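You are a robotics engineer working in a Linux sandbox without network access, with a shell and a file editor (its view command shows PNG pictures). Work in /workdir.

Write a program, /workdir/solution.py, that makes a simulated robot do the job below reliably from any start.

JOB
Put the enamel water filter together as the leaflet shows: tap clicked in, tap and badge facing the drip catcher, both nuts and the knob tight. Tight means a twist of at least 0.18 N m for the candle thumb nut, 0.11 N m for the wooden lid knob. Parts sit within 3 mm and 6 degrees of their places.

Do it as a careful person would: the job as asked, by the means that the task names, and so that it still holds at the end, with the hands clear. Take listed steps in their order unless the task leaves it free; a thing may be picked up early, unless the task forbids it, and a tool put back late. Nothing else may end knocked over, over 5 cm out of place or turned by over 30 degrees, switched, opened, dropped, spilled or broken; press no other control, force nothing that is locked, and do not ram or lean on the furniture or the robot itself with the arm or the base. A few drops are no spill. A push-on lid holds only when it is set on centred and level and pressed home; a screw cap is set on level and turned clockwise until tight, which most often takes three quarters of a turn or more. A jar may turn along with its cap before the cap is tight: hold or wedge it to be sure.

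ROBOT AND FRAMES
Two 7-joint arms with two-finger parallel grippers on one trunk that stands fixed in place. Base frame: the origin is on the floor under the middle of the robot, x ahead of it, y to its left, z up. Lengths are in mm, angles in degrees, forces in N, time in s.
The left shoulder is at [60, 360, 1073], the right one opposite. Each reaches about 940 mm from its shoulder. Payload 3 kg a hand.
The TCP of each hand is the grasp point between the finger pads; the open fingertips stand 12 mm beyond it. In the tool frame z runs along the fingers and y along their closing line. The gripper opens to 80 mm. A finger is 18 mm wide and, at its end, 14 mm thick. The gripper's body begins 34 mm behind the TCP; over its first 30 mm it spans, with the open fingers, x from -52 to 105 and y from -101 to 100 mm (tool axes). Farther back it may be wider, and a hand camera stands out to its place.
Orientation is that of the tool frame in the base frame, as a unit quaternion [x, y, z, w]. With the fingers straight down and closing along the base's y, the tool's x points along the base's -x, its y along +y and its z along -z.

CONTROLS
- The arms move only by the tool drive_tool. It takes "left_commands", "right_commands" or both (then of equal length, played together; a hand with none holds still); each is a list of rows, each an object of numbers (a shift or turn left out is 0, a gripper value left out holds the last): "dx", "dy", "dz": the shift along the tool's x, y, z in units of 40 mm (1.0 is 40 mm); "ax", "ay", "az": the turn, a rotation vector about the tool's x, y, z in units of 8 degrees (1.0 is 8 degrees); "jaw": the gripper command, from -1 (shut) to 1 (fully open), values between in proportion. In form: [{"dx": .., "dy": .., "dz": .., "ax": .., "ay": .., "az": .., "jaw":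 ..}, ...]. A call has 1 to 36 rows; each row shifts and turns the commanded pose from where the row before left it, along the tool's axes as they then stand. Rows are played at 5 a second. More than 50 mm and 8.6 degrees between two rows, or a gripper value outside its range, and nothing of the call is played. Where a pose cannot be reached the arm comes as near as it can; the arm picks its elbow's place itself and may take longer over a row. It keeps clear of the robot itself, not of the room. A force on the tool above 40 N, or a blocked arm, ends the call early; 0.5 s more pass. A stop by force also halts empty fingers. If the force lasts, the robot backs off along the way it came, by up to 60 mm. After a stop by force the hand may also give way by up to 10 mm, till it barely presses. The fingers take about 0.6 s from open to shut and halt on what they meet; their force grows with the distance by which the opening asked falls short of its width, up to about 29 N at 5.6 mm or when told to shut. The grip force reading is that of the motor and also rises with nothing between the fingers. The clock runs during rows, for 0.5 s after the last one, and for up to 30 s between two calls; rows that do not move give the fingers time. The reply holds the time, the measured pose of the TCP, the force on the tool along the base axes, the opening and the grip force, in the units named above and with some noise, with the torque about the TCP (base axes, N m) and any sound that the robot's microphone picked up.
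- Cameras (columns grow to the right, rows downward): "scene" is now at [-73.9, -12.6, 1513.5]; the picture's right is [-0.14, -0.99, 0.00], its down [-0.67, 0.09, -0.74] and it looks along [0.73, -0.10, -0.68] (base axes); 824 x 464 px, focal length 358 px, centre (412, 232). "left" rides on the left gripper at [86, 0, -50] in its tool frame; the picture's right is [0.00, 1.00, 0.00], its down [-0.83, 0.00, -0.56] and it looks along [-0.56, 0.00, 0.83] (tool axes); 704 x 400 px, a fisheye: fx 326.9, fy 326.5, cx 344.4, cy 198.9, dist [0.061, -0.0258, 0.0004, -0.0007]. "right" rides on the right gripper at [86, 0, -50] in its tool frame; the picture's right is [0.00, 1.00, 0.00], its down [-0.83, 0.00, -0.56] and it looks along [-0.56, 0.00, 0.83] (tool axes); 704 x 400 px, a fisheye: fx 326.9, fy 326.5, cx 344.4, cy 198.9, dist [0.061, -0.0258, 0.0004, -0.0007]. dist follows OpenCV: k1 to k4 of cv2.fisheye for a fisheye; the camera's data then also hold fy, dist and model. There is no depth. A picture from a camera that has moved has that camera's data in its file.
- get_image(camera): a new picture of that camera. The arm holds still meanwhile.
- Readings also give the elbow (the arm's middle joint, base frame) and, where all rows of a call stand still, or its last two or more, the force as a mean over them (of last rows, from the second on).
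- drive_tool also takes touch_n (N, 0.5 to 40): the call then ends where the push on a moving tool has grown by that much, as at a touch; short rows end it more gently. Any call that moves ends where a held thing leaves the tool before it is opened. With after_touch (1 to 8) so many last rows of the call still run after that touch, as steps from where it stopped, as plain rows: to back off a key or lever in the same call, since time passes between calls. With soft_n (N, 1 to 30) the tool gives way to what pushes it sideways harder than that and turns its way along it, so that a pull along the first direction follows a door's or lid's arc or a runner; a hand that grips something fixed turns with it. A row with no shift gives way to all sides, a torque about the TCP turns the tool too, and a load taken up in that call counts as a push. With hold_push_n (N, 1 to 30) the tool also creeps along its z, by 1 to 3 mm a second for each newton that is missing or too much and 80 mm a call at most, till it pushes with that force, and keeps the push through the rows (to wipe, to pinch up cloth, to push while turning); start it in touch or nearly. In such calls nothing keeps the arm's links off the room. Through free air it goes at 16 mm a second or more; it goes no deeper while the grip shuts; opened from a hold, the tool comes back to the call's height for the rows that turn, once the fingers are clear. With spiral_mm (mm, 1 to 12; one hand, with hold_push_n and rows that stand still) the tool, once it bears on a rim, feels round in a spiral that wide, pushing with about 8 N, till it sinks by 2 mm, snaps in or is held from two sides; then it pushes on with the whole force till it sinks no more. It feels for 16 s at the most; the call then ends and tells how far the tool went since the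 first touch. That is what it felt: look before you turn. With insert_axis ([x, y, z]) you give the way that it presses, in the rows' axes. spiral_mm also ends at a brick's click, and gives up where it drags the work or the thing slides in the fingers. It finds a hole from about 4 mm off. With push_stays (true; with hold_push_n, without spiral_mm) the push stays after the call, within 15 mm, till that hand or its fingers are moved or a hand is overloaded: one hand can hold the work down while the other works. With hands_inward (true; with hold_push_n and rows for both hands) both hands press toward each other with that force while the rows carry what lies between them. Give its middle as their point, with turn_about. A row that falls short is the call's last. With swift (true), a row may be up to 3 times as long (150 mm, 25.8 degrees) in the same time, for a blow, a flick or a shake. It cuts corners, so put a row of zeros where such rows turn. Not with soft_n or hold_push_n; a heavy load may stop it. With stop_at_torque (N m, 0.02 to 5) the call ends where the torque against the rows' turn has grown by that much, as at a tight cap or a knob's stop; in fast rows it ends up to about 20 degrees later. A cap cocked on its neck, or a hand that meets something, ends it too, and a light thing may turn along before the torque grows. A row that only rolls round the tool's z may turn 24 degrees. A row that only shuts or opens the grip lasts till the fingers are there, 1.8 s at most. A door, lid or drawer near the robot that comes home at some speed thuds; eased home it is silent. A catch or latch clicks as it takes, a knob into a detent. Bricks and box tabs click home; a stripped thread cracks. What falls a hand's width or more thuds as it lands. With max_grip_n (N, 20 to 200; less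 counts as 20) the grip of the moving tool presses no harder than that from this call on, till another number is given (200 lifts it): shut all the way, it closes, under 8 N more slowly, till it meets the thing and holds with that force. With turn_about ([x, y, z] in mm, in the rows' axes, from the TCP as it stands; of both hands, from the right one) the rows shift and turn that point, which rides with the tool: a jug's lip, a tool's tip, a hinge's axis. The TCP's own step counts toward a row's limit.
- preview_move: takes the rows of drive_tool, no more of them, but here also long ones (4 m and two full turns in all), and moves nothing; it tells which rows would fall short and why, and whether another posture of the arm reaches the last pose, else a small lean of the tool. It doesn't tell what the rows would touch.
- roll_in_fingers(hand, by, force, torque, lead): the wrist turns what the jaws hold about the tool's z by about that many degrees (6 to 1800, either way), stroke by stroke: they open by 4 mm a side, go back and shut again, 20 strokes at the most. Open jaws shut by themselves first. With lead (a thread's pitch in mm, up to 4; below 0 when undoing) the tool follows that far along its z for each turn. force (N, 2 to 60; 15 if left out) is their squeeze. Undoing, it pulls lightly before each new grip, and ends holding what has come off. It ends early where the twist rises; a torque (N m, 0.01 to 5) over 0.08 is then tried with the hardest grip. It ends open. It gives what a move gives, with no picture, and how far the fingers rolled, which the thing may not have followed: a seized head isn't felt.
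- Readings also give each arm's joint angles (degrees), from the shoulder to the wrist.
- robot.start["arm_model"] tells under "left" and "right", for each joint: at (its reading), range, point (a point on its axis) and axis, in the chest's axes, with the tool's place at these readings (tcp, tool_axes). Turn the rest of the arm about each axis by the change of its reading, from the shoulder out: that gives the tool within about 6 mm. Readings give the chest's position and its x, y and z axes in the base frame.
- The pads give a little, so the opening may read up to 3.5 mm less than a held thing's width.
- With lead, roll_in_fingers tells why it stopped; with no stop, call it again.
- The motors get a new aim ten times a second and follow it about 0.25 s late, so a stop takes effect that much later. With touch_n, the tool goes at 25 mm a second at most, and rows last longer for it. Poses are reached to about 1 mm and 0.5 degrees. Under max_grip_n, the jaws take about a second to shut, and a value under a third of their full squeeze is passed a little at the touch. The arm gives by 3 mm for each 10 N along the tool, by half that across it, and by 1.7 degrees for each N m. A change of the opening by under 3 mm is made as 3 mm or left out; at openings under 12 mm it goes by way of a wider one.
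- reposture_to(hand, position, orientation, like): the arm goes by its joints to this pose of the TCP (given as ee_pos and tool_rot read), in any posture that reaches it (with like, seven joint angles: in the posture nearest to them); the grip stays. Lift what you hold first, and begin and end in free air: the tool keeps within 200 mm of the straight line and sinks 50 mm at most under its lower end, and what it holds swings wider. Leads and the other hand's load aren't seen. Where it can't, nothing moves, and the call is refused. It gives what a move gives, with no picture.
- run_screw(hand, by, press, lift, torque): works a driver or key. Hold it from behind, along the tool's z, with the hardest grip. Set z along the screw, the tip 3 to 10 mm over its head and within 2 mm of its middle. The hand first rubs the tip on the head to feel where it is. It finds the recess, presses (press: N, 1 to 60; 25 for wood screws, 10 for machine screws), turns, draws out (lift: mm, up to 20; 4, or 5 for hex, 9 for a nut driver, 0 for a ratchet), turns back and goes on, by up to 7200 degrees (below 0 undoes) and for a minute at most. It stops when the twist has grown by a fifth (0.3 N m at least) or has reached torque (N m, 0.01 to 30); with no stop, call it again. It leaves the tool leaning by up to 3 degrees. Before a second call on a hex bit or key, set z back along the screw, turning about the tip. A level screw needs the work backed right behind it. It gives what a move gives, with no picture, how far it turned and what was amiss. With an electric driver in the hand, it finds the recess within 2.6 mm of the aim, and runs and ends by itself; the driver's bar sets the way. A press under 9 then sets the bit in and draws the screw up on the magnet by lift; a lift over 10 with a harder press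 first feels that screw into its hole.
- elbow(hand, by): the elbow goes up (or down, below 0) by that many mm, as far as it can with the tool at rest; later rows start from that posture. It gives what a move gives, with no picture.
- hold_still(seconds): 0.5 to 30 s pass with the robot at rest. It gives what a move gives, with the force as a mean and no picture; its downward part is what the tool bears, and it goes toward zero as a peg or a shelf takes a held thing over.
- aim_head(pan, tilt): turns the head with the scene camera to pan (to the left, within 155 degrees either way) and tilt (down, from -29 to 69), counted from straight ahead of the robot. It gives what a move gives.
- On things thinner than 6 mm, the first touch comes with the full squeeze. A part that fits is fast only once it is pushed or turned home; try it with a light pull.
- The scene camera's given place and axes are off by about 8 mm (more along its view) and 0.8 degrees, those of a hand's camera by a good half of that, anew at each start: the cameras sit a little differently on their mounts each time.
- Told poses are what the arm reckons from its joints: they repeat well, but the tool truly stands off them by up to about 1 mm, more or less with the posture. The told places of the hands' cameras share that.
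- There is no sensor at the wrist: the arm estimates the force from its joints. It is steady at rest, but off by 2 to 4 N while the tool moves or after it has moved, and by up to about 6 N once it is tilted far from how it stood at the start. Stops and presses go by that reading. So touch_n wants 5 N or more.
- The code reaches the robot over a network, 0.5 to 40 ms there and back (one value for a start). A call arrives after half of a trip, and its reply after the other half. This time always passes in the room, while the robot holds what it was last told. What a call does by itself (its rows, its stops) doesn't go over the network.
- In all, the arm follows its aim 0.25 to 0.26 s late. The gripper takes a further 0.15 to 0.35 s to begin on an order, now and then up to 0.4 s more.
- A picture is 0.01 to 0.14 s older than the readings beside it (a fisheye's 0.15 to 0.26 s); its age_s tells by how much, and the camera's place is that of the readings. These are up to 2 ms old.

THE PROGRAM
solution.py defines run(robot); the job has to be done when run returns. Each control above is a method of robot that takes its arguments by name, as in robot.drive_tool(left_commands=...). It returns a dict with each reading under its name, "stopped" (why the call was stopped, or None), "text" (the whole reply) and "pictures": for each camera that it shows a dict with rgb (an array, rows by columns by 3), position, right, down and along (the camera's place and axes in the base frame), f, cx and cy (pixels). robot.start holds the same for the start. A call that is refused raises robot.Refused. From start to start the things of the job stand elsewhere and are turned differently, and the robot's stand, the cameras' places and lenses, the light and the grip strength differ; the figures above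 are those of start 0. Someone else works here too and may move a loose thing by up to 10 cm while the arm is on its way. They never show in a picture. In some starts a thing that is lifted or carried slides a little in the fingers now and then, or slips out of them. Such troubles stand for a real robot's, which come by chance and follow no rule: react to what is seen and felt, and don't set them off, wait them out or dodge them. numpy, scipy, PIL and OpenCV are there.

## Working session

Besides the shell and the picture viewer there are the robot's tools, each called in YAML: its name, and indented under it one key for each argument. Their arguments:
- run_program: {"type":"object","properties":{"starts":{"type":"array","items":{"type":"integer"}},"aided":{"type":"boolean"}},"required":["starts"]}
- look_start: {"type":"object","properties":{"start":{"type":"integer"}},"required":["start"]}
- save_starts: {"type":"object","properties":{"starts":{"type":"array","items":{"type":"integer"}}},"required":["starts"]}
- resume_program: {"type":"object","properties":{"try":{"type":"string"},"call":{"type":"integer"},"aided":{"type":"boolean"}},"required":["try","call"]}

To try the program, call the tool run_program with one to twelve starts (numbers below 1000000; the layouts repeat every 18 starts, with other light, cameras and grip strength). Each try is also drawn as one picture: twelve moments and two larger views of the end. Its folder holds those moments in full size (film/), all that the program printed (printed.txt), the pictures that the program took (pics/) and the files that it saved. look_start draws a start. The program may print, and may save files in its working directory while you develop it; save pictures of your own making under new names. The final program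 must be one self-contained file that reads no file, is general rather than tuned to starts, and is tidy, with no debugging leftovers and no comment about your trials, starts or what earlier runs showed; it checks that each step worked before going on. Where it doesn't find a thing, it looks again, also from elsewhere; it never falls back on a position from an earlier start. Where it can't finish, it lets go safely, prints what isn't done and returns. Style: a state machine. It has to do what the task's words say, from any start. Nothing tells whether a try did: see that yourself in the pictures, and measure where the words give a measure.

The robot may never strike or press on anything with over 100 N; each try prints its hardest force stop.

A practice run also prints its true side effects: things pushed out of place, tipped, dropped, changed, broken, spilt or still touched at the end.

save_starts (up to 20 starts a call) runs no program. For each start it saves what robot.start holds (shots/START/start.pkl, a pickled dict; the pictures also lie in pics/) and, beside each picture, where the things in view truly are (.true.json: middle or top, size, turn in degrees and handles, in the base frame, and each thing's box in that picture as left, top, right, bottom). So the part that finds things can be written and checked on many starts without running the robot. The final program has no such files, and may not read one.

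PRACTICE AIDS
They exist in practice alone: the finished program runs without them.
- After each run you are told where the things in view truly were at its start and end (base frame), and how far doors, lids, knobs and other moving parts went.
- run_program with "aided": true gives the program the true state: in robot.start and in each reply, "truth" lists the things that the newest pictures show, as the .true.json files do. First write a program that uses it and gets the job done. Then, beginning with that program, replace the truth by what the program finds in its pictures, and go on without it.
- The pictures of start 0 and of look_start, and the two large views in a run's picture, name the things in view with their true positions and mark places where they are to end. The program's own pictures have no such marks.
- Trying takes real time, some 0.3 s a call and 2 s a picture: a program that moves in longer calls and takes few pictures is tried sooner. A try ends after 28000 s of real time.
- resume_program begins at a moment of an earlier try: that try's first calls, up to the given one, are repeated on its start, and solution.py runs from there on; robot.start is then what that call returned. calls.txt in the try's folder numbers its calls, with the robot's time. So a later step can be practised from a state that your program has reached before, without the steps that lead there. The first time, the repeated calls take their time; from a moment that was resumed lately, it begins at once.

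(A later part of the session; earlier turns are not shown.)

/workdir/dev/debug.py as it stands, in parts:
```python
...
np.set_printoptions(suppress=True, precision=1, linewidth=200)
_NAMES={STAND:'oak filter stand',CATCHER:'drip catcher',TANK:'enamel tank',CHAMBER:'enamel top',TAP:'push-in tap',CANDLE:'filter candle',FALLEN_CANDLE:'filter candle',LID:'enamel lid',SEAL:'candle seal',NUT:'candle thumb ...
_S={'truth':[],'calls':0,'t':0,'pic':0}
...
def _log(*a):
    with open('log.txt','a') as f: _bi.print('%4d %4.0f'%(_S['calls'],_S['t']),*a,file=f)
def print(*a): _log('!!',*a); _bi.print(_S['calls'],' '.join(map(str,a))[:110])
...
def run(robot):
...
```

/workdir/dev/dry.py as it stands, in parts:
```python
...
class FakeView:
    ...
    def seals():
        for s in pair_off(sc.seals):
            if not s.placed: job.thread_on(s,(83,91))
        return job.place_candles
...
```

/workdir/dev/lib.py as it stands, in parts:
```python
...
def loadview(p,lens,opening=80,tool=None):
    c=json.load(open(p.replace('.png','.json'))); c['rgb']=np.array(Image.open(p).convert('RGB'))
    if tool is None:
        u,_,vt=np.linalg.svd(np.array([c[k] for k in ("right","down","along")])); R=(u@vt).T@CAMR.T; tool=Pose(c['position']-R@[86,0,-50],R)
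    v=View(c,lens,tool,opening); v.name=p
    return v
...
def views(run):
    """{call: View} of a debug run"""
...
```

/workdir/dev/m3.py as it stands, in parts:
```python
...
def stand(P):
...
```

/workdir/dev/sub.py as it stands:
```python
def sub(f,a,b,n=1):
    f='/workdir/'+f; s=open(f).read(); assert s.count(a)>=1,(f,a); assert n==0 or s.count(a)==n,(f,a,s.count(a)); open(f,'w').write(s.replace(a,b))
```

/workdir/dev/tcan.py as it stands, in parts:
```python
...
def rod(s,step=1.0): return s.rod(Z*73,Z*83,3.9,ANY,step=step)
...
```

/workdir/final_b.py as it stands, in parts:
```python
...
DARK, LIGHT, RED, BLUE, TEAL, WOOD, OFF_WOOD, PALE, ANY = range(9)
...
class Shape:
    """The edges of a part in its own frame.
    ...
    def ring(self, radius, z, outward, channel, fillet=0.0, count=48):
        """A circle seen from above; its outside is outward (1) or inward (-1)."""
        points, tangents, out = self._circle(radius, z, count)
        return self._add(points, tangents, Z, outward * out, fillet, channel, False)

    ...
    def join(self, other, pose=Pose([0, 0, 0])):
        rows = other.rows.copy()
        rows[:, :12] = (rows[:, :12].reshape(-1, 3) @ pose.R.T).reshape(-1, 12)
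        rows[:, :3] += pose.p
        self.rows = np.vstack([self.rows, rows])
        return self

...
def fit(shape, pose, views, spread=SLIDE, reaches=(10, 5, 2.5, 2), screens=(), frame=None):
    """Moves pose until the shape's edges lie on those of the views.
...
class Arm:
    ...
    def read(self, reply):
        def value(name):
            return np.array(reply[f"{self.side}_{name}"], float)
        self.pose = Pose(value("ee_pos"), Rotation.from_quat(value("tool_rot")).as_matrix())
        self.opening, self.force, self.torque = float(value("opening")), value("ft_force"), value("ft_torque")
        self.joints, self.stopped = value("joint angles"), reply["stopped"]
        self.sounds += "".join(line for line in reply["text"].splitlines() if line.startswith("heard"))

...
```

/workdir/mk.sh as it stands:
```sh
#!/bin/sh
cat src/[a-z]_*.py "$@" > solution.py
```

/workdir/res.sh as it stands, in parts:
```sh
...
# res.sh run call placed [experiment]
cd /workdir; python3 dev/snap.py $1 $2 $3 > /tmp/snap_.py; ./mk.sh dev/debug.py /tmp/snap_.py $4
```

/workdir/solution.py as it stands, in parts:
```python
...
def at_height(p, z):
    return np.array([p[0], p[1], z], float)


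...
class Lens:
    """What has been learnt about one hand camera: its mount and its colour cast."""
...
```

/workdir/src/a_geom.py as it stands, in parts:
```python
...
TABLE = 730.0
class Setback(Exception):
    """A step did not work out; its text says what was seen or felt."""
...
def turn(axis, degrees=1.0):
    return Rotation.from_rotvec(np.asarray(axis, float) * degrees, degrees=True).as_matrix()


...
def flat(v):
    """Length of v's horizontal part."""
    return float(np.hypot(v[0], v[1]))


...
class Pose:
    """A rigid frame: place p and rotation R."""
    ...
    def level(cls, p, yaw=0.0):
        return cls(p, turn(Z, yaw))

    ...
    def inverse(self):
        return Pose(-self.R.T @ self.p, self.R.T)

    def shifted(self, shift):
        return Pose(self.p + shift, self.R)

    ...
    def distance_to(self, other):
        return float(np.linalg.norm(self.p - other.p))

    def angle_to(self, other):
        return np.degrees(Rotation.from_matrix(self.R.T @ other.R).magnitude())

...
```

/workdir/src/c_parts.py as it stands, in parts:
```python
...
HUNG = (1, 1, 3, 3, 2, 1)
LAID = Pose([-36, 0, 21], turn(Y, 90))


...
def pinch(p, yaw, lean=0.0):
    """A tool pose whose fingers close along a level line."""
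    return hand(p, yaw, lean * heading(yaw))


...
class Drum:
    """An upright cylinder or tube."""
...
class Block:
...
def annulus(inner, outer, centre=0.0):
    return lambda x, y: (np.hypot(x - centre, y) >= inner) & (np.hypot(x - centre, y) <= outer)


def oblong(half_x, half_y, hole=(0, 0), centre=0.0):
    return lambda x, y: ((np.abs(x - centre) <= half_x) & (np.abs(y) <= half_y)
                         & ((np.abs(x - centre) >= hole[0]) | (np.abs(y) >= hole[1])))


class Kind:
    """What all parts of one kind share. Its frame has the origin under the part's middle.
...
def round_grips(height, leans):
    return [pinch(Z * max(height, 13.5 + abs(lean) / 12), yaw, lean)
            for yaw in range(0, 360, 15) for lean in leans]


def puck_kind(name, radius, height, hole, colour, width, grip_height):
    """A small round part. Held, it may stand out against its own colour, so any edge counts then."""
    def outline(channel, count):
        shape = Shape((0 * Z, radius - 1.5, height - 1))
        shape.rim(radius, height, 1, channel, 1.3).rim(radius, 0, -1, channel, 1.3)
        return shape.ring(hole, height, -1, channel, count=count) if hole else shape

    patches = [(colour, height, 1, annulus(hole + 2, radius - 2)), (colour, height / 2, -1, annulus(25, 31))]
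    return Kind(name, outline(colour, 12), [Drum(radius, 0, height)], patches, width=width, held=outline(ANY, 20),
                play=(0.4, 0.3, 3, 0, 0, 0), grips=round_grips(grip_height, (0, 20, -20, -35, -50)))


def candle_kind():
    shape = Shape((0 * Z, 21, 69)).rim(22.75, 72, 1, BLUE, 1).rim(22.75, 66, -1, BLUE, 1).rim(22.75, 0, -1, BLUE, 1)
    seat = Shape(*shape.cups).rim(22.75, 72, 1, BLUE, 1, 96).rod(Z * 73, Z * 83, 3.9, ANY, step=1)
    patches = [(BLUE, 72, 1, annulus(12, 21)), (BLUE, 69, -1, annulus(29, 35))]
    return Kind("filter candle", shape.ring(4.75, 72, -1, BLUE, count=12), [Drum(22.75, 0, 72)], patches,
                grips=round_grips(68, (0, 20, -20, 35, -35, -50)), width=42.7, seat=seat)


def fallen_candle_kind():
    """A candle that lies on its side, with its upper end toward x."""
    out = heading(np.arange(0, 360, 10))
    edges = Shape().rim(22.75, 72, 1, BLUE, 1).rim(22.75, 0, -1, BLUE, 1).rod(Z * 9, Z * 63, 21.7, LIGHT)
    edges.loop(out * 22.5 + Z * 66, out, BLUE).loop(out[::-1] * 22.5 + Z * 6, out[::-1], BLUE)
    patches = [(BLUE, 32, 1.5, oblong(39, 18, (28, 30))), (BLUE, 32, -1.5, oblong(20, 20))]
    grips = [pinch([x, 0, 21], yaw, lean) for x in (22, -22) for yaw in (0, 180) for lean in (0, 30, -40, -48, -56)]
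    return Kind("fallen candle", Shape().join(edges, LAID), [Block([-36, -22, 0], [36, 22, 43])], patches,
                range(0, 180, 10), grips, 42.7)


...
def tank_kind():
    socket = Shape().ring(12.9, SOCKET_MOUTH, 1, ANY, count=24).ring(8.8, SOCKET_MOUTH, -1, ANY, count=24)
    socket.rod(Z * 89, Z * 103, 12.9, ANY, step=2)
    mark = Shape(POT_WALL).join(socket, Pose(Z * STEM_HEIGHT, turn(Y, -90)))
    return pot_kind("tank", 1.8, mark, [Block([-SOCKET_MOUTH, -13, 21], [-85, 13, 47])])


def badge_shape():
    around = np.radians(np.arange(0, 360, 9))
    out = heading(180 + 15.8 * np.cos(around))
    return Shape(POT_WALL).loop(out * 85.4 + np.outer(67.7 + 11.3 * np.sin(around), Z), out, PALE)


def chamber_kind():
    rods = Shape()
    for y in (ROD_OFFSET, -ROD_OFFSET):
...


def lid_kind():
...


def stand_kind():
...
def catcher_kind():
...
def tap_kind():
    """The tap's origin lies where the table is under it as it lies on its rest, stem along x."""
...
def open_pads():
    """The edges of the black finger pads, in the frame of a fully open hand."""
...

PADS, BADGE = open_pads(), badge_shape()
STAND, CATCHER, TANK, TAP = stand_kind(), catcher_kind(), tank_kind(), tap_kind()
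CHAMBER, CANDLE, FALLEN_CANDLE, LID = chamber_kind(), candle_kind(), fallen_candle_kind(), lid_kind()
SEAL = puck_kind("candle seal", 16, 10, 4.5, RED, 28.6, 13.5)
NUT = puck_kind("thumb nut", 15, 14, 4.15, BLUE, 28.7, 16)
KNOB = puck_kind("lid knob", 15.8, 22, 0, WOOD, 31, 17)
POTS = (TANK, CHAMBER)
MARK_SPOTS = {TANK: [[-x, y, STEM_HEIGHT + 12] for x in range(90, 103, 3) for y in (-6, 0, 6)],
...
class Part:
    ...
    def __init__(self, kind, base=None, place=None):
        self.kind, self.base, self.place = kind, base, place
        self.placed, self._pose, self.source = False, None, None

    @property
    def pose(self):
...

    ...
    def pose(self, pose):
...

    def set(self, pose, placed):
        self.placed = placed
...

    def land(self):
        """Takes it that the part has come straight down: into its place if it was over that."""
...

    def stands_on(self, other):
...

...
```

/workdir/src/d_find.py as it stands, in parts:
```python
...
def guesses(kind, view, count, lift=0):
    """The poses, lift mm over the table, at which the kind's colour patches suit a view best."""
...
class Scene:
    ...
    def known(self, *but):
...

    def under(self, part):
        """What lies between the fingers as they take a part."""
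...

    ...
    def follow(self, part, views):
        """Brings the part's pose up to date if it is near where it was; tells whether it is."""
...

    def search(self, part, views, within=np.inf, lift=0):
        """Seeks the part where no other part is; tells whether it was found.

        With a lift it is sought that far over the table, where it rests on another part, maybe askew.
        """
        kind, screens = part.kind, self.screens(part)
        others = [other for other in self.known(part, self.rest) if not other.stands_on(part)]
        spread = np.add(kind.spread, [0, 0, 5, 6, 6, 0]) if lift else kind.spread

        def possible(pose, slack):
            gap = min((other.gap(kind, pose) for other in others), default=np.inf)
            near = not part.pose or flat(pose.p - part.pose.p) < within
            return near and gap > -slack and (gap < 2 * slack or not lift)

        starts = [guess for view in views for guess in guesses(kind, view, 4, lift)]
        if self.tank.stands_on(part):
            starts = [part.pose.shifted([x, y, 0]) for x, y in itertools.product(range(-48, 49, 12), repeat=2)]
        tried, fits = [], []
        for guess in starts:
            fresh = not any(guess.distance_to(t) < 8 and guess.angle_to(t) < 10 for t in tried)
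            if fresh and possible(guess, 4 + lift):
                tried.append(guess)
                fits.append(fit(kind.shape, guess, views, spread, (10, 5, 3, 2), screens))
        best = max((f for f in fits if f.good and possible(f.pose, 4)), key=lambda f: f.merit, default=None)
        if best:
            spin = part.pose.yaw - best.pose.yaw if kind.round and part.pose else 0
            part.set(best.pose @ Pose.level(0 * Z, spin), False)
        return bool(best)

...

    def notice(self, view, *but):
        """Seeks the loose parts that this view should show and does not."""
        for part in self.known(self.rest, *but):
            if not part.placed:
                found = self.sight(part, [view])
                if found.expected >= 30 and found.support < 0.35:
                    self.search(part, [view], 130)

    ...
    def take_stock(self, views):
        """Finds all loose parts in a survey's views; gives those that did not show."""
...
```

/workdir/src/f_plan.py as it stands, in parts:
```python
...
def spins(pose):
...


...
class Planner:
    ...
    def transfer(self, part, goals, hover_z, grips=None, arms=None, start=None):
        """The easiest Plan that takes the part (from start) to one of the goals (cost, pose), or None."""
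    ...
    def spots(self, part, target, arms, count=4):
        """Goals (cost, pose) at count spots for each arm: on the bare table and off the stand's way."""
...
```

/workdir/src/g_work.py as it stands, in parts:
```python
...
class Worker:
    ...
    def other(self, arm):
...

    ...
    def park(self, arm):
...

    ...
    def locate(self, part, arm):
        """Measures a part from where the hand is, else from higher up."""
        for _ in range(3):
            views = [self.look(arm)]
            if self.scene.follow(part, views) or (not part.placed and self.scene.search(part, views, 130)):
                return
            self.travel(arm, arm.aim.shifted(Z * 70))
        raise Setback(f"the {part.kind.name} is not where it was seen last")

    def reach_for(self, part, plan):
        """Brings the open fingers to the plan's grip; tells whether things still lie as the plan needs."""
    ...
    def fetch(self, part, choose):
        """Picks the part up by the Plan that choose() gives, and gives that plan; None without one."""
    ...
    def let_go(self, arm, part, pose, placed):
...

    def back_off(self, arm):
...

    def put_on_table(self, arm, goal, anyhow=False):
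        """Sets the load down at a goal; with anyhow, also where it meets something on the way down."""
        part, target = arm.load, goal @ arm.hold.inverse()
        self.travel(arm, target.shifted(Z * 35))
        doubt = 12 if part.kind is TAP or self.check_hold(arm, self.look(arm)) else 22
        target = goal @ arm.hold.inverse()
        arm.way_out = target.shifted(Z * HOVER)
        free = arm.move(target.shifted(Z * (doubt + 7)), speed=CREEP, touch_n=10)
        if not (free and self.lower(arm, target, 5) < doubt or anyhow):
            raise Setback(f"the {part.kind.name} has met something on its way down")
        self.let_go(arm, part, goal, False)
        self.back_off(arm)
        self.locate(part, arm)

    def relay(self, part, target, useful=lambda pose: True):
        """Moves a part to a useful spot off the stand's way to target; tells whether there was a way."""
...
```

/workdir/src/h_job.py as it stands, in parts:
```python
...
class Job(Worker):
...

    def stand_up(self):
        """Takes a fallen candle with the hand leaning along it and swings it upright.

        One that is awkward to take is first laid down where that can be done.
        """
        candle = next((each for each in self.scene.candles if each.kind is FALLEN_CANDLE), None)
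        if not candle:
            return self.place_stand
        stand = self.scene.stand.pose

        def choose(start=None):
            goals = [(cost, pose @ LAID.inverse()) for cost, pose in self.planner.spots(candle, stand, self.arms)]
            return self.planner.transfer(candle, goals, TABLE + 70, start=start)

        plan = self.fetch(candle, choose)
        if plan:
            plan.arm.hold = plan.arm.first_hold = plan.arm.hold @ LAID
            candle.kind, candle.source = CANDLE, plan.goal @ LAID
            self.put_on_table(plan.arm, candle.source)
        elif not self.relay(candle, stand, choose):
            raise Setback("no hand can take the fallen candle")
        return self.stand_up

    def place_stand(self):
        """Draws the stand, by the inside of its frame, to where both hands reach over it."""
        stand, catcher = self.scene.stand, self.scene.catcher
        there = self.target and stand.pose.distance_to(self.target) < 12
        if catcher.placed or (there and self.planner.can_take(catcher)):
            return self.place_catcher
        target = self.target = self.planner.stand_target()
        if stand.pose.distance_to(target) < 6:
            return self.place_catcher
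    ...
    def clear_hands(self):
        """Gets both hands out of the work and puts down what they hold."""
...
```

View /workdir/pics/o.png

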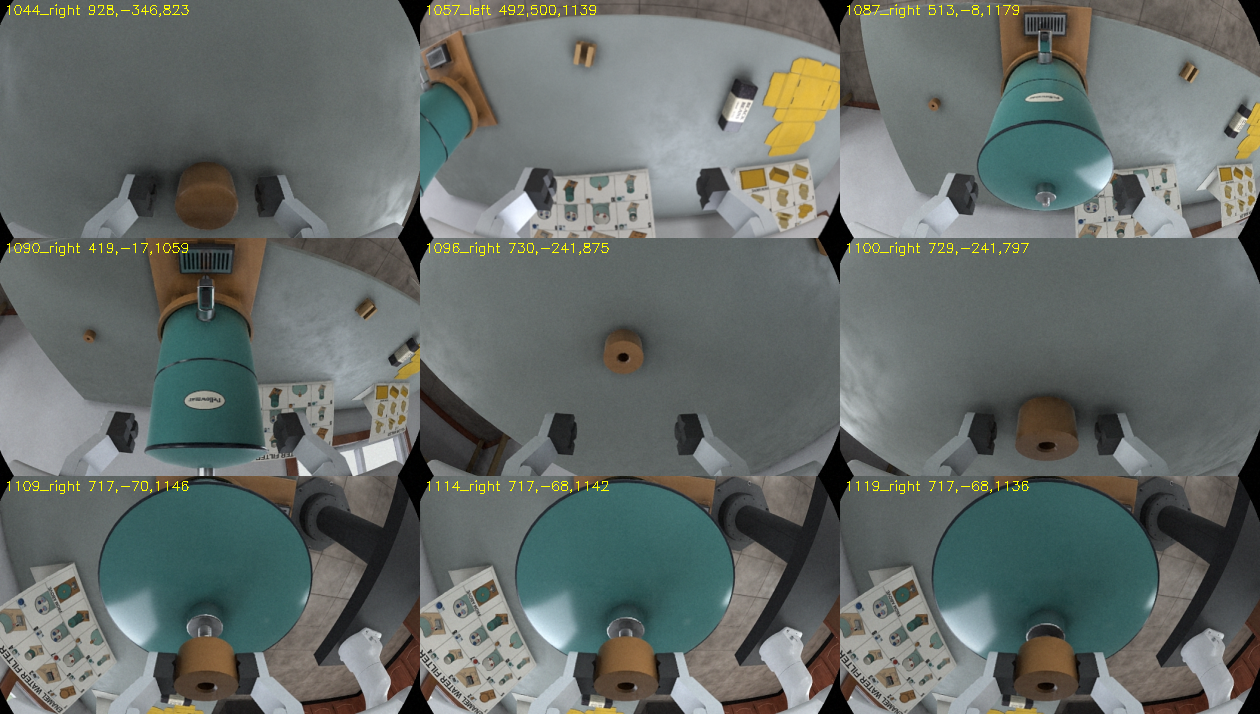

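```bash
cd /workdir && cat > /tmp/ed1.py <<'EOF'
import sys; sys.path.insert(0,'/workdir/dev')
from sub import sub
c='src/c_parts.py'
sub(c,'''LAID = Pose([-36, 0, 21], turn(Y, 90))
''','')
sub(c,'''def puck_kind(name, radius, height, hole, colour, width, grip_height):
    """A small round part. Held, it may stand out against its own colour, so any edge counts then."""
''','''def rolling_grips(points, leans=(0, 24, -46)):
    return [pinch(point, yaw, lean) for point in points for yaw in (0, 180) for lean in leans]


def fallen_kind(upright, radius, edges, patches, grips):
    """A round part that lies on its side, with its upper end toward x."""
    half = upright.height / 2
    shape = Shape().join(edges, Pose([-half, 0, radius], turn(Y, 90)))
    solids = [Block([-half, -radius, 0], [half, radius, 2 * radius])]
    return Kind(upright.name, shape, solids, patches, range(0, 180, 10), grips, upright.width)


def puck_kinds(name, radius, height, hole, colour, width, grip_height):
    """A small round part, upright and fallen. Held, it may have its own colour behind it, so any edge counts."""
''')
sub(c,'''    return Kind(name, outline(colour, 12), [Drum(radius, 0, height)], patches, width=width, held=outline(ANY, 20),
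                play=(0.4, 0.3, 3, 0, 0, 0), grips=round_grips(grip_height, (0, 20, -20, -35, -50)))


def candle_kind():
''','''    kind = Kind(name, outline(colour, 12), [Drum(radius, 0, height)], patches, width=width, held=outline(ANY, 20),
                play=(0.4, 0.3, 3, 0, 0, 0), grips=round_grips(grip_height, (0, 20, -20, -35, -50)))
    edges = outline(colour, 12).rod(Z * 2, Z * (height - 2), radius, colour, step=2)
    patches = [(colour, radius, 1, oblong(height / 2, radius)), (colour, radius, -1, annulus(27, 33))]
    return kind, fallen_kind(kind, radius, edges, patches, rolling_grips([[13 - height / 2, 0, 18]]))


def candle_kinds():
''')
sub(c,'''    return Kind("filter candle", shape.ring(4.75, 72, -1, BLUE, count=12), [Drum(22.75, 0, 72)], patches,
                grips=round_grips(68, (0, 20, -20, 35, -35, -50)), width=42.7, seat=seat)


def fallen_candle_kind():
    """A candle that lies on its side, with its upper end toward x."""
    out''','''    kind = Kind("filter candle", shape.ring(4.75, 72, -1, BLUE, count=12), [Drum(22.75, 0, 72)], patches,
                grips=round_grips(68, (0, 20, -20, 35, -35, -50)), width=42.7, seat=seat)
    out''')
sub(c,'''    grips = [pinch([x, 0, 21], yaw, lean) for x in (22, -22) for yaw in (0, 180) for lean in (0, 30, -40, -48, -56)]
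    return Kind("fallen candle", Shape().join(edges, LAID), [Block([-36, -22, 0], [36, 22, 43])], patches,
                range(0, 180, 10), grips, 42.7)
''','''    grips = rolling_grips([[22, 0, 21], [-22, 0, 21]], (0, 30, -40, -48, -56))
    return kind, fallen_kind(kind, 21.2, edges, patches, grips)
''')
sub(c,'''PADS, BADGE = open_pads(), badge_shape()
STAND, CATCHER, TANK, TAP = stand_kind(), catcher_kind(), tank_kind(), tap_kind()
CHAMBER, CANDLE, FALLEN_CANDLE, LID = chamber_kind(), candle_kind(), fallen_candle_kind(), lid_kind()
SEAL = puck_kind("candle seal", 16, 10, 4.5, RED, 28.6, 13.5)
NUT = puck_kind("thumb nut", 15, 14, 4.15, BLUE, 28.7, 16)
KNOB = puck_kind("lid knob", 15.8, 22, 0, WOOD, 31, 17)
''','''PADS, BADGE, KNOB_HOLE = open_pads(), badge_shape(), Shape().ring(4.2, 22, -1, LIGHT, count=24)
STAND, CATCHER, TANK, TAP = stand_kind(), catcher_kind(), tank_kind(), tap_kind()
CHAMBER, LID, (CANDLE, FALLEN_CANDLE) = chamber_kind(), lid_kind(), candle_kinds()
SEAL, FALLEN_SEAL = puck_kinds("candle seal", 16, 10, 4.5, RED, 28.6, 13.5)
NUT, FALLEN_NUT = puck_kinds("thumb nut", 15, 14, 4.15, BLUE, 28.7, 16)
KNOB, FALLEN_KNOB = puck_kinds("lid knob", 15.8, 22, 0, WOOD, 31, 17)
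UPTURNED_KNOB = Kind(KNOB.name, KNOB.shape, KNOB.solids, KNOB.patches, grips=rolling_grips([Z * 18]), width=KNOB.width)
# What a fallen part becomes in a quarter turn, and by how many degrees the hand has to roll it for that.
RIGHTED = {FALLEN_CANDLE: (CANDLE, 90), FALLEN_SEAL: (SEAL, 70), FALLEN_NUT: (NUT, 70),
           FALLEN_KNOB: (KNOB, 70), UPTURNED_KNOB: (FALLEN_KNOB, 70)}
''')
sub(c,'''        self.placed, self._pose, self.source = False, None, None
''','''        self.postures = [kind, *(fallen for fallen in RIGHTED if RIGHTED[fallen][0] is kind)]
        self.placed, self._pose, self.source = False, None, None
''')
d='src/d_find.py'
s=open(d).read()
a=s.index('    def search(self, part, views, within=np.inf, lift=0):'); b=s.index('    def notice(self, view, *but):')
s=s[:a]+'''    def seek(self, part, kind, views, within, lift):
        """Good fits of a kind, where no part but this one is.

        With a lift they lie that far over the table, where the part rests on another one, maybe askew.
        """
        screens = self.screens(part)
        others = [other for other in self.known(*self.under(part)) if not other.stands_on(part)]
        spread = np.add(kind.spread, [0, 0, 5, 6, 6, 0]) if lift else kind.spread

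        def possible(pose, slack):
            gap = min((other.gap(kind, pose) for other in others), default=np.inf)
            near = not part.pose or flat(pose.p - part.pose.p) < within
            return near and gap > -slack and (gap < 2 * slack or not lift)

        starts = [guess for view in views for guess in guesses(kind, view, 4, lift)]
        if self.tank.stands_on(part):
            starts = [part.pose.shifted([x, y, 0]) for x, y in itertools.product(range(-48, 49, 12), repeat=2)]
        tried, fits = [], []
        for guess in starts:
            fresh = not any(guess.distance_to(t) < 8 and guess.angle_to(t) < 10 for t in tried)
            if fresh and possible(guess, 4 + lift):
                tried.append(guess)
                fits.append(fit(kind.shape, guess, views, spread, (10, 5, 3, 2), screens))
        return [found for found in fits if found.good and possible(found.pose, 4)]

    def search(self, part, views, within=np.inf, lift=0, postures=()):
        """Seeks a part as it lay or in one of the postures; tells whether it was found.

        A round part keeps its yaw, and one that has tipped over is taken to have fallen away from its foot.
        """
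        kinds = {found: kind for kind in postures or [part.kind] for found in self.seek(part, kind, views, within, lift)}
        if kinds:
            best = max(kinds, key=lambda found: found.merit)
            kind, spin = kinds[best], 0
            if part.pose and kind.round:
                spin = part.pose.yaw - best.pose.yaw
            elif kind in RIGHTED:
                spin = 180 * (best.pose.inverse()(part.pose(-X * 30 * (kind is part.kind)))[0] > 0)
            part.kind = kind
            part.set(best.pose @ Pose.level(0 * Z, spin), False)
        return bool(kinds)

    def find(self, part, views):
        """Seeks a loose part where it was, then anywhere on the table, then where it may have fallen."""
        if not part.pose:
            return self.search(part, views)
        return self.follow(part, views) or any(self.search(part, views, lift=lift, postures=part.postures)
                                               for lift in ((0, 7, 14) if part.source else (0,)))

'''+s[b:]
open(d,'w').write(s)
g='src/g_work.py'
sub(g,'''            if self.scene.follow(part, views) or (not part.placed and self.scene.search(part, views, 130)):
                return
''','''            if self.scene.follow(part, views) or (not part.placed and self.scene.search(part, views, 130)):
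                if part.kind is KNOB and fit(KNOB_HOLE, part.pose, views, (1, 1, 0, 0, 0, 0), (4, 2)).support > 0.8:
                    part.kind = UPTURNED_KNOB
                    raise Setback("the lid knob is upside down")
                return
''')
sub(g,'''        self.let_go(arm, part, goal, False)
        self.back_off(arm)
''','''        self.let_go(arm, part, goal, False)
        part.land()
        self.back_off(arm)
''')
h='src/h_job.py'
s=open(h).read()
a=s.index('    def stand_up(self):'); b=s.index('    def place_stand(self):')
s=s[:a]+'''    def stand_up(self):
        """Takes a fallen part with the hand leaning along it and rolls it a quarter turn toward upright.

        One that is awkward to take is first laid down where that can be done.
        """
        part = next((each for each in self.scene.parts if each.kind in RIGHTED), None)
        if not part:
            return self.place_stand
        stand, (kind, degrees) = self.scene.stand.pose, RIGHTED[part.kind]
        before, after = X * part.kind.height / 2, X * kind.height / 2
        rolled = Pose(before, turn(Y, -degrees)) @ Pose(after)
        frame = Pose(-after, turn(Y, 90)) @ Pose(-before)

        def choose(start=None):
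            goals = [(cost, pose @ rolled) for cost, pose in self.planner.spots(part, stand, self.arms)]
            return self.planner.transfer(part, goals, TABLE + 70, start=start)

        if part.kind.round:
            part.pose = min(spins(part.pose), key=lambda pose: (choose(pose) or [np.inf])[0])
        plan = self.fetch(part, choose)
        if plan:
            plan.arm.hold = plan.arm.first_hold = plan.arm.hold @ frame
            part.kind, part.source = kind, plan.goal @ frame
            self.put_on_table(plan.arm, part.source)
        elif not self.relay(part, stand, choose):
            raise Setback(f"no hand can take the fallen {kind.name}")
        return self.stand_up

'''+s[b:]
open(h,'w').write(s)
sub('dev/debug.py',"NUT:'candle thumb nut',","NUT:'candle thumb nut',FALLEN_NUT:'candle thumb nut',FALLEN_SEAL:'candle seal',FALLEN_KNOB:'wooden lid knob',UPTURNED_KNOB:'wooden lid knob',")
EOF
python3 /tmp/ed1.py && ./mk.sh && python3 dev/unused.py; cat dev/lib.py | head -60; cat dev/tcan.py | head -40
```

```text
[947] 2153
import glob,json,os,sys,pickle
for f in sorted(glob.glob('/workdir/src/[a-f]_*.py')): exec(compile(open(f).read(),f,'exec'))
from PIL import Image
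CAMR=np.array([[0,1,0],[-0.8274,0,-0.5616],[-0.5616,0,0.8274]]).T
def loadview(p,lens,opening=80,tool=None):
    c=json.load(open(p.replace('.png','.json'))); c['rgb']=np.array(Image.open(p).convert('RGB'))
    if tool is None:
        u,_,vt=np.linalg.svd(np.array([c[k] for k in ("right","down","along")])); R=(u@vt).T@CAMR.T; tool=Pose(c['position']-R@[86,0,-50],R)
    v=View(c,lens,tool,opening); v.name=p
    return v
def draw(v,items,sc=3,crop=True,pad=25,screens=()):
    im=cv2.resize(v.rgb.astype(np.uint8),None,fx=sc,fy=sc,interpolation=cv2.INTER_CUBIC); allp=[]
    for shape,pose in items:
        pts,_,_=shape.contour(pose.inverse()(v.pose.p)); pts=pose(pts); pts=pts[v.sees(pts,screens)]
        if not len(pts): continue
        px=v.project(pts); allp.append(px)
        for p in px: cv2.circle(im,tuple(np.round(((p+.5)*sc-.5)*16).astype(int)),18,(255,255,0),-1,cv2.LINE_AA,4)
    if crop and allp:
        a=np.vstack(allp); lo=np.maximum(a.min(0)-pad,0).astype(int)*sc; hi=(a.max(0)+pad).astype(int)*sc
        im=im[lo[1]:hi[1],lo[0]:hi[0]]
    return im[::-1,::-1]
def sheet(ims,out='/workdir/pics/o.png',W=2000):
    x=y=h=0;pos=[]
    for c in ims:
        if x+c.shape[1]>W and x: x=0;y+=h+4;h=0
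        pos.append((x,y));x+=c.shape[1]+4;h=max(h,c.shape[0])
    S=np.zeros((y+h,max(p[0]+c.shape[1] for p,c in zip(pos,ims)),3),np.uint8)
    for p,c in zip(pos,ims):S[p[1]:p[1]+c.shape[0],p[0]:p[0]+c.shape[1]]=c
    Image.fromarray(S).save(out)
np.set_printoptions(suppress=True,precision=2,linewidth=170)
def views(run):
    """{call: View} of a debug run"""
    d=glob.glob('/workdir/runs/%s*'%run)[0]; out={}; M=[]
    with open(d+'/views.pkl','rb') as f:
        while True:
            try: M.append(pickle.load(f))
            except EOFError: break
    P=[p for p in sorted(glob.glob(d+'/pics/*.png'),key=lambda p:int(os.path.basename(p).split('_')[0])) if '/000_' not in p and 'scene' not in p]
    assert len(P)==len(M),(len(P),len(M))
    class L(dict):
        def __missing__(s,c):
            k=[m['call'] for m in M].index(c); m=M[k]; lens=Lens(); lens.mount,lens.gains=m['mount'],m['gains']
            v=loadview(P[k],lens,m['opening'],Pose(m['p'],m['R'])); v.side=m['side']; v.truth=m['truth']; s[c]=v; return v
    out=L(); out.calls=[m['call'] for m in M]; return out
def tpose(v,name,kind,k=0):
    t=[t for t in v.truth if t['name'].startswith(name)][k]
    return Pose.level(np.array(t['centre'])-Z*(42 if kind is TAP else kind.height/2),t['yaw']+90)
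from lib import *
cup=(0*Z,21,69)
def rod(s,step=1.0): return s.rod(Z*73,Z*83,3.9,ANY,step=step)
S={'old':CANDLE.seat,
 'ring':Shape(cup).ring(22.2,71.7,1,BLUE),
 'ring+rod':rod(Shape(cup).ring(22.2,71.7,1,BLUE)),
 'fring+rod':rod(Shape(cup).ring(21.75,71,1,BLUE,1)),
 'ring22+rod':rod(Shape(cup).ring(22.4,72,1,BLUE)),
 'rim+rod':rod(Shape(cup).rim(22.75,72,1,BLUE,1,96)),
 }
res={k:[] for k in S}; tags=[]
rng=np.random.default_rng(0)
for d in sorted(glob.glob('/workdir/runs/05[1-6]*')):
    if not os.path.exists(d+'/log.txt'): continue
    L=open(d+'/log.txt').read().splitlines()
    calls=[int(a.split()[0]) for a,b in zip(L,L[1:]) if 'hold thumb' in a and 'see filter candle' in b]
    if not calls: continue
    V=views(os.path.basename(d))
    for c in calls:
        v=V[c]
        def near(tn,h):
            n=[t for t in v.truth if t['name'].startswith(tn)]
            t=min(n,key=lambda t:flat(v.tool.p-t['centre'])); return Pose.level(np.array(t['centre'])-Z*h/2),t['tilt']
        try: (p,tl),(q,_),(ch,_)=near('filter candle',72),near('candle thumb',14),near('enamel top',120)
        except ValueError: continue
        if tl>2: continue
        scr=NUT.shape.screens(q)+CHAMBER.shape.screens(ch)
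        tags.append((os.path.basename(d),c)); off=np.r_[rng.uniform(-2,2,2),0]
        for k,sh in S.items():
            f=fit(sh,p.shifted(off),[v],(3,3,1.5,0,0,0),(14,7,3,2),scr)
            e=f.pose.p-p.p; fw=unit(at_height(v.tool.p-v.pose.p,0))
            res[k].append((f.support,flat(e),e@fw,e[2],f.hits))
for k,r in res.items():
    r=np.array(r); print(k,len(r),'support',np.percentile(r[:,0],[0,2,10,50]),'err',np.percentile(r[:,1],[50,90,98,100]),'fwd %.2f dz %.2f'%(np.median(r[:,2]),np.median(r[:,3])),'minhits',r[:,4].min())
```

```bash
cd /workdir && sed -n 947p solution.py; cat > dev/thole.py <<'EOF'
from lib import *
res=[]
for d in sorted(glob.glob('/workdir/runs/0[56]*')):
    if not os.path.exists(d+'/log.txt') or not os.path.exists(d+'/views.pkl'): continue
    L=open(d+'/log.txt').read().splitlines()
    S=[(int(a.split()[0]),a) for a in L if 'see lid knob' in a]
    if not S: continue
    try: V=views(os.path.basename(d))
    except AssertionError: continue
    for c,a in S:
        if c not in V.calls: continue
        v=V[c]; p=np.array(a[a.index('[')+1:a.index(']')].split(),float)
        if p[2]>740: continue
        pose=Pose(at_height(p,TABLE)); f=fit(KNOB_HOLE,pose,[v],(1,1,0,0,0,0),(4,2))
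        res.append((f.support,f.expected,v.tool.p[2],os.path.basename(d),c))
res.sort(reverse=True); print(len(res)); print(*res[:6],sep='\n'); print('few expected',[r for r in res if r[1]<20][:5])
for n,op in (('1096',57),('1100',57)):
    v=loadview(glob.glob('/workdir/runs/074_start3007/pics/%s_*.png'%n)[0],Lens(),op)
    g=next(guesses(KNOB,v,1)); f=fit(KNOB.shape,g,[v],(20,20,5,0,0,0),(16,8,3,2))
    for r in (3.6,4.2,4.6,5):
        h=fit(Shape().ring(r,22,-1,LIGHT,count=24),Pose(at_height(f.pose.p,f.pose.p[2])),[v],(1,1,0,0,0,0),(4,2)); print(n,f.support,f.pose.p,r,h.hits,h.expected)
EOF
cd dev && time python3 thole.py
```

```text
        kinds = {found: kind for kind in postures or [part.kind] for found in self.seek(part, kind, views, within, lift)}
198
(0.16666666666666666, 24, np.float64(747.5), '057_start135', 980)
(0.16666666666666666, 24, np.float64(746.8), '054_start92', 1024)
(0.125, 24, np.float64(748.5), '057_start135', 956)
(0.125, 24, np.float64(746.7), '063_start2010', 1039)
(0.08333333333333333, 24, np.float64(807.0), '051_start74', 1189)
(0.08333333333333333, 24, np.float64(806.4), '057_start133', 902)
few expected [(0.0, 0, np.float64(747.9), '063_start2018', 927), (0.0, 0, np.float64(747.2), '056_start74', 994), (0.0, 0, np.float64(747.2), '051_start74', 1142), (0.0, 0, np.float64(747.1), '051_start74', 1202), (0.0, 0, np.float64(746.7), '051_start74', 1193)]
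1096 0.9791666666666666 [ 802.41 -291.09  727.81] 3.6 13 24
1096 0.9791666666666666 [ 802.41 -291.09  727.81] 4.2 23 24
1096 0.9791666666666666 [ 802.41 -291.09  727.81] 4.6 18 24
1096 0.9791666666666666 [ 802.41 -291.09  727.81] 5 19 24
1100 0.10416666666666667 [ 793.08 -285.32  721.07] 3.6 3 24
1100 0.10416666666666667 [ 793.08 -285.32  721.07] 4.2 6 24
1100 0.10416666666666667 [ 793.08 -285.32  721.07] 4.6 5 24
1100 0.10416666666666667 [ 793.08 -285.32  721.07] 5 3 24
real	0m4.700s
user	0m3.660s
sys	0m0.303s
```

```bash
cd /workdir && cat > /tmp/ed2.py <<'EOF'
import sys; sys.path.insert(0,'/workdir/dev')
from sub import sub
sub('src/d_find.py','''        kinds = {found: kind for kind in postures or [part.kind] for found in self.seek(part, kind, views, within, lift)}
''','''        kinds = {found: kind for kind in postures or [part.kind]
                 for found in self.seek(part, kind, views, within, lift)}
''')
sub('src/g_work.py','(4, 2)).support > 0.8:','(4, 2)).support > 0.5:')
EOF
python3 /tmp/ed2.py; cat > dev/x16.py <<'EOF'
def _show(job,tag):
    T=job.arms[0].robot.get_image(camera='scene')['truth']
    _log('TRUTH',tag,[(t['name'][-5:],np.round(t['centre']).astype(int).tolist(),t['tilt']) for t in T if t['name'] in('candle seal','candle thumb nut','wooden lid knob')])
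def experiment(job):
    sc=job.scene; job.take_stock()
    todo=[(sc.knob,FALLEN_KNOB),(sc.nuts[0],FALLEN_NUT),(sc.seals[1],FALLEN_SEAL)]
    for p,f in todo:
        k=p.kind; u=Kind(k.name,k.shape,k.solids,k.patches,grips=rolling_grips([Z*18]),width=k.width); RIGHTED[u]=(f,70); _NAMES[u]=_NAMES[k]
        p.kind=u; keep=[(q,q.kind) for q,_ in todo if q is not p]
        for q,_ in keep: 
            if q.kind in RIGHTED: RIGHTED['x',q]=RIGHTED.pop(q.kind)
        try:
            while p.kind is u: job.stand_up()
        except Setback as e: print('setback',e); job.clear_hands()
        for q,_ in keep:
            if ('x',q) in RIGHTED: RIGHTED[q.kind]=RIGHTED.pop(('x',q))
    for a in job.arms: job.park(a)
    _show(job,'laid')
    for p,f in todo: p.kind=p.postures[0]; p.pose=Pose(p.pose.p+[10,-25,0])
    job.place_stand=lambda:None; job.place_stand.__name__='x'
    job.run()
    for a in job.arms: job.park(a)
    _show(job,'end')
EOF
./mk.sh dev/debug.py dev/x16.py
```

```text
(no output)
```

run_program:
  starts: [20,21,24]
  aided: true

```text
start 20: the program ran to its end; ended at 362 s after 189 calls; force stops 0; side effects: none; picture: runs/076_start20/film.png
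truly, at the start (base frame, mm): oak filter stand middle [791.0, 102.0, 767.0], turned -86.0 degrees; drip catcher middle [563.0, 249.0, 741.0], turned -82.0 degrees; enamel tank middle [886.0, 333.0, 790.0], turned -86.0 degrees; enamel top chamber middle [929.0, -167.0, 790.0], turned -32.0 degrees; candle seal middle [552.0, -81.0, 735.0], turned -156.0 degrees; filter candle middle [931.0, -332.0, 766.0], turned -50.0 degrees; candle seal middle [632.0, -358.0, 735.0], turned -169.0 degrees; filter candle middle [575.0, -230.0, 766.0], turned -107.0 degrees; enamel lid middle [827.0, 582.0, 755.0], turned 94.0 degrees; push-in tap middle [721.0, 326.0, 772.0], turned -127.0 degrees; candle thumb nut middle [591.0, 131.0, 737.0], turned 1.0 degrees; candle thumb nut middle [718.0, -118.0, 737.0], turned 2.0 degrees; wooden lid knob middle [774.0, -216.0, 741.0], turned -166.0 degrees; tap rest middle [714.0, 331.0, 742.0], turned -127.0 degrees
truly, at the end (base frame, mm): oak filter stand middle [791.0, 102.0, 767.0], turned -86.0 degrees; drip catcher middle [563.0, 249.0, 741.0], turned -82.0 degrees; enamel tank middle [886.0, 333.0, 790.0], turned -86.0 degrees; enamel top chamber middle [929.0, -167.0, 790.0], turned -32.0 degrees; candle seal middle [552.0, -81.0, 735.0], turned -156.0 degrees; filter candle middle [931.0, -332.0, 766.0], turned -50.0 degrees; candle seal middle [702.0, -441.0, 735.0], turned -156.0 degrees; filter candle middle [575.0, -230.0, 766.0], turned -107.0 degrees; enamel lid middle [827.0, 582.0, 755.0], turned 94.0 degrees; push-in tap middle [721.0, 326.0, 772.0], turned -127.0 degrees; candle thumb nut middle [591.0, 131.0, 737.0], turned 1.0 degrees; candle thumb nut middle [704.0, -108.0, 737.0], turned 95.0 degrees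; wooden lid knob middle [666.0, -329.0, 741.0], turned -21.0 degrees; tap rest middle [714.0, 331.0, 742.0], turned -127.0 degrees
113 setback the candle seal is not where it was seen last

start 21: the program ran to its end; ended at 503 s after 268 calls; force stops 0; side effects: none; picture: runs/076_start21/film.png
truly, at the start (base frame, mm): oak filter stand middle [749.0, -21.0, 767.0], turned -86.0 degrees; drip catcher middle [644.0, 161.0, 741.0], turned -108.0 degrees; enamel tank middle [867.0, 218.0, 790.0], turned -79.0 degrees; enamel top chamber middle [886.0, -240.0, 790.0], turned -1.0 degrees; candle seal middle [680.0, -347.0, 735.0], turned 58.0 degrees; filter candle middle [733.0, -210.0, 766.0], turned -129.0 degrees; candle seal middle [753.0, -481.0, 735.0], turned 164.0 degrees; filter candle middle [592.0, -249.0, 766.0], turned 36.0 degrees; enamel lid middle [799.0, 433.0, 755.0], turned 178.0 degrees; push-in tap middle [682.0, 292.0, 772.0], turned -95.0 degrees; candle thumb nut middle [619.0, -171.0, 737.0], turned -117.0 degrees; candle thumb nut middle [626.0, -448.0, 737.0], turned 77.0 degrees; wooden lid knob middle [755.0, -311.0, 741.0], turned 12.0 degrees
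truly, at the end (base frame, mm): oak filter stand middle [749.0, -21.0, 767.0], turned -86.0 degrees; drip catcher middle [644.0, 161.0, 741.0], turned -108.0 degrees; enamel tank middle [867.0, 218.0, 790.0], turned -79.0 degrees; enamel top chamber middle [886.0, -240.0, 790.0], turned -1.0 degrees; candle seal middle [680.0, -347.0, 735.0], turned 58.0 degrees; filter candle middle [733.0, -210.0, 766.0], turned -129.0 degrees; candle seal middle [775.0, -380.0, 735.0], turned 166.0 degrees; filter candle middle [592.0, -249.0, 766.0], turned 36.0 degrees; enamel lid middle [799.0, 433.0, 755.0], turned 178.0 degrees; push-in tap middle [682.0, 292.0, 772.0], turned -95.0 degrees; candle thumb nut middle [629.0, 464.0, 737.0], turned -156.0 degrees; candle thumb nut middle [626.0, -448.0, 737.0], turned 77.0 degrees; wooden lid knob middle [705.0, -532.0, 741.0], turned -159.0 degrees; tap rest middle [674.0, 293.0, 742.0], turned -95.0 degrees; bean packet middle [728.0, 740.0, 750.0], turned -6.0 degrees
truly, parts that move: yellow mailer right inner wall turns from 90 (shut) to 0 (open) degrees: 0 at the start, 0 to 0 on the way, 0 at the end
166 stand_up: the lid knob is upside down

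start 24: the program ran to its end; ended at 416 s after 214 calls; force stops 0; side effects: none; picture: runs/076_start24/film.png
truly, at the start (base frame, mm): oak filter stand middle [740.0, -28.0, 767.0], turned -88.0 degrees; drip catcher middle [601.0, 232.0, 741.0], turned -86.0 degrees; enamel tank middle [865.0, 210.0, 790.0], turned -83.0 degrees; enamel top chamber middle [850.0, -284.0, 790.0], turned -152.0 degrees; candle seal middle [653.0, -296.0, 735.0], turned -96.0 degrees; filter candle middle [587.0, -467.0, 766.0], turned -152.0 degrees; candle seal middle [582.0, -176.0, 735.0], turned -58.0 degrees; filter candle middle [644.0, -238.0, 766.0], turned -172.0 degrees; enamel lid middle [728.0, 513.0, 755.0], turned 140.0 degrees; push-in tap middle [690.0, 333.0, 772.0], turned -59.0 degrees; candle thumb nut middle [573.0, -238.0, 737.0], turned -45.0 degrees; candle thumb nut middle [693.0, -387.0, 737.0], turned -96.0 degrees; wooden lid knob middle [561.0, -66.0, 741.0], turned 89.0 degrees; tap rest middle [684.0, 329.0, 742.0], turned -59.0 degrees
truly, at the end (base frame, mm): oak filter stand middle [740.0, -28.0, 767.0], turned -88.0 degrees; drip catcher middle [601.0, 232.0, 741.0], turned -86.0 degrees; enamel tank middle [865.0, 210.0, 790.0], turned -83.0 degrees; enamel top chamber middle [850.0, -284.0, 790.0], turned -152.0 degrees; candle seal middle [629.0, -329.0, 735.0], turned 92.0 degrees; filter candle middle [587.0, -467.0, 766.0], turned -152.0 degrees; candle seal middle [582.0, -176.0, 735.0], turned -58.0 degrees; filter candle middle [644.0, -238.0, 766.0], turned -172.0 degrees; enamel lid middle [728.0, 513.0, 755.0], turned 140.0 degrees; push-in tap middle [690.0, 333.0, 772.0], turned -59.0 degrees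; candle thumb nut middle [687.0, -471.0, 737.0], turned 90.0 degrees; candle thumb nut middle [693.0, -387.0, 737.0], turned -96.0 degrees; wooden lid knob middle [760.0, -420.0, 741.0], turned -166.0 degrees; tap rest middle [684.0, 329.0, 742.0], turned -59.0 degrees; bean packet middle [728.0, 740.0, 750.0], turned -6.0 degrees
113 setback the candle seal is not where it was seen last
```

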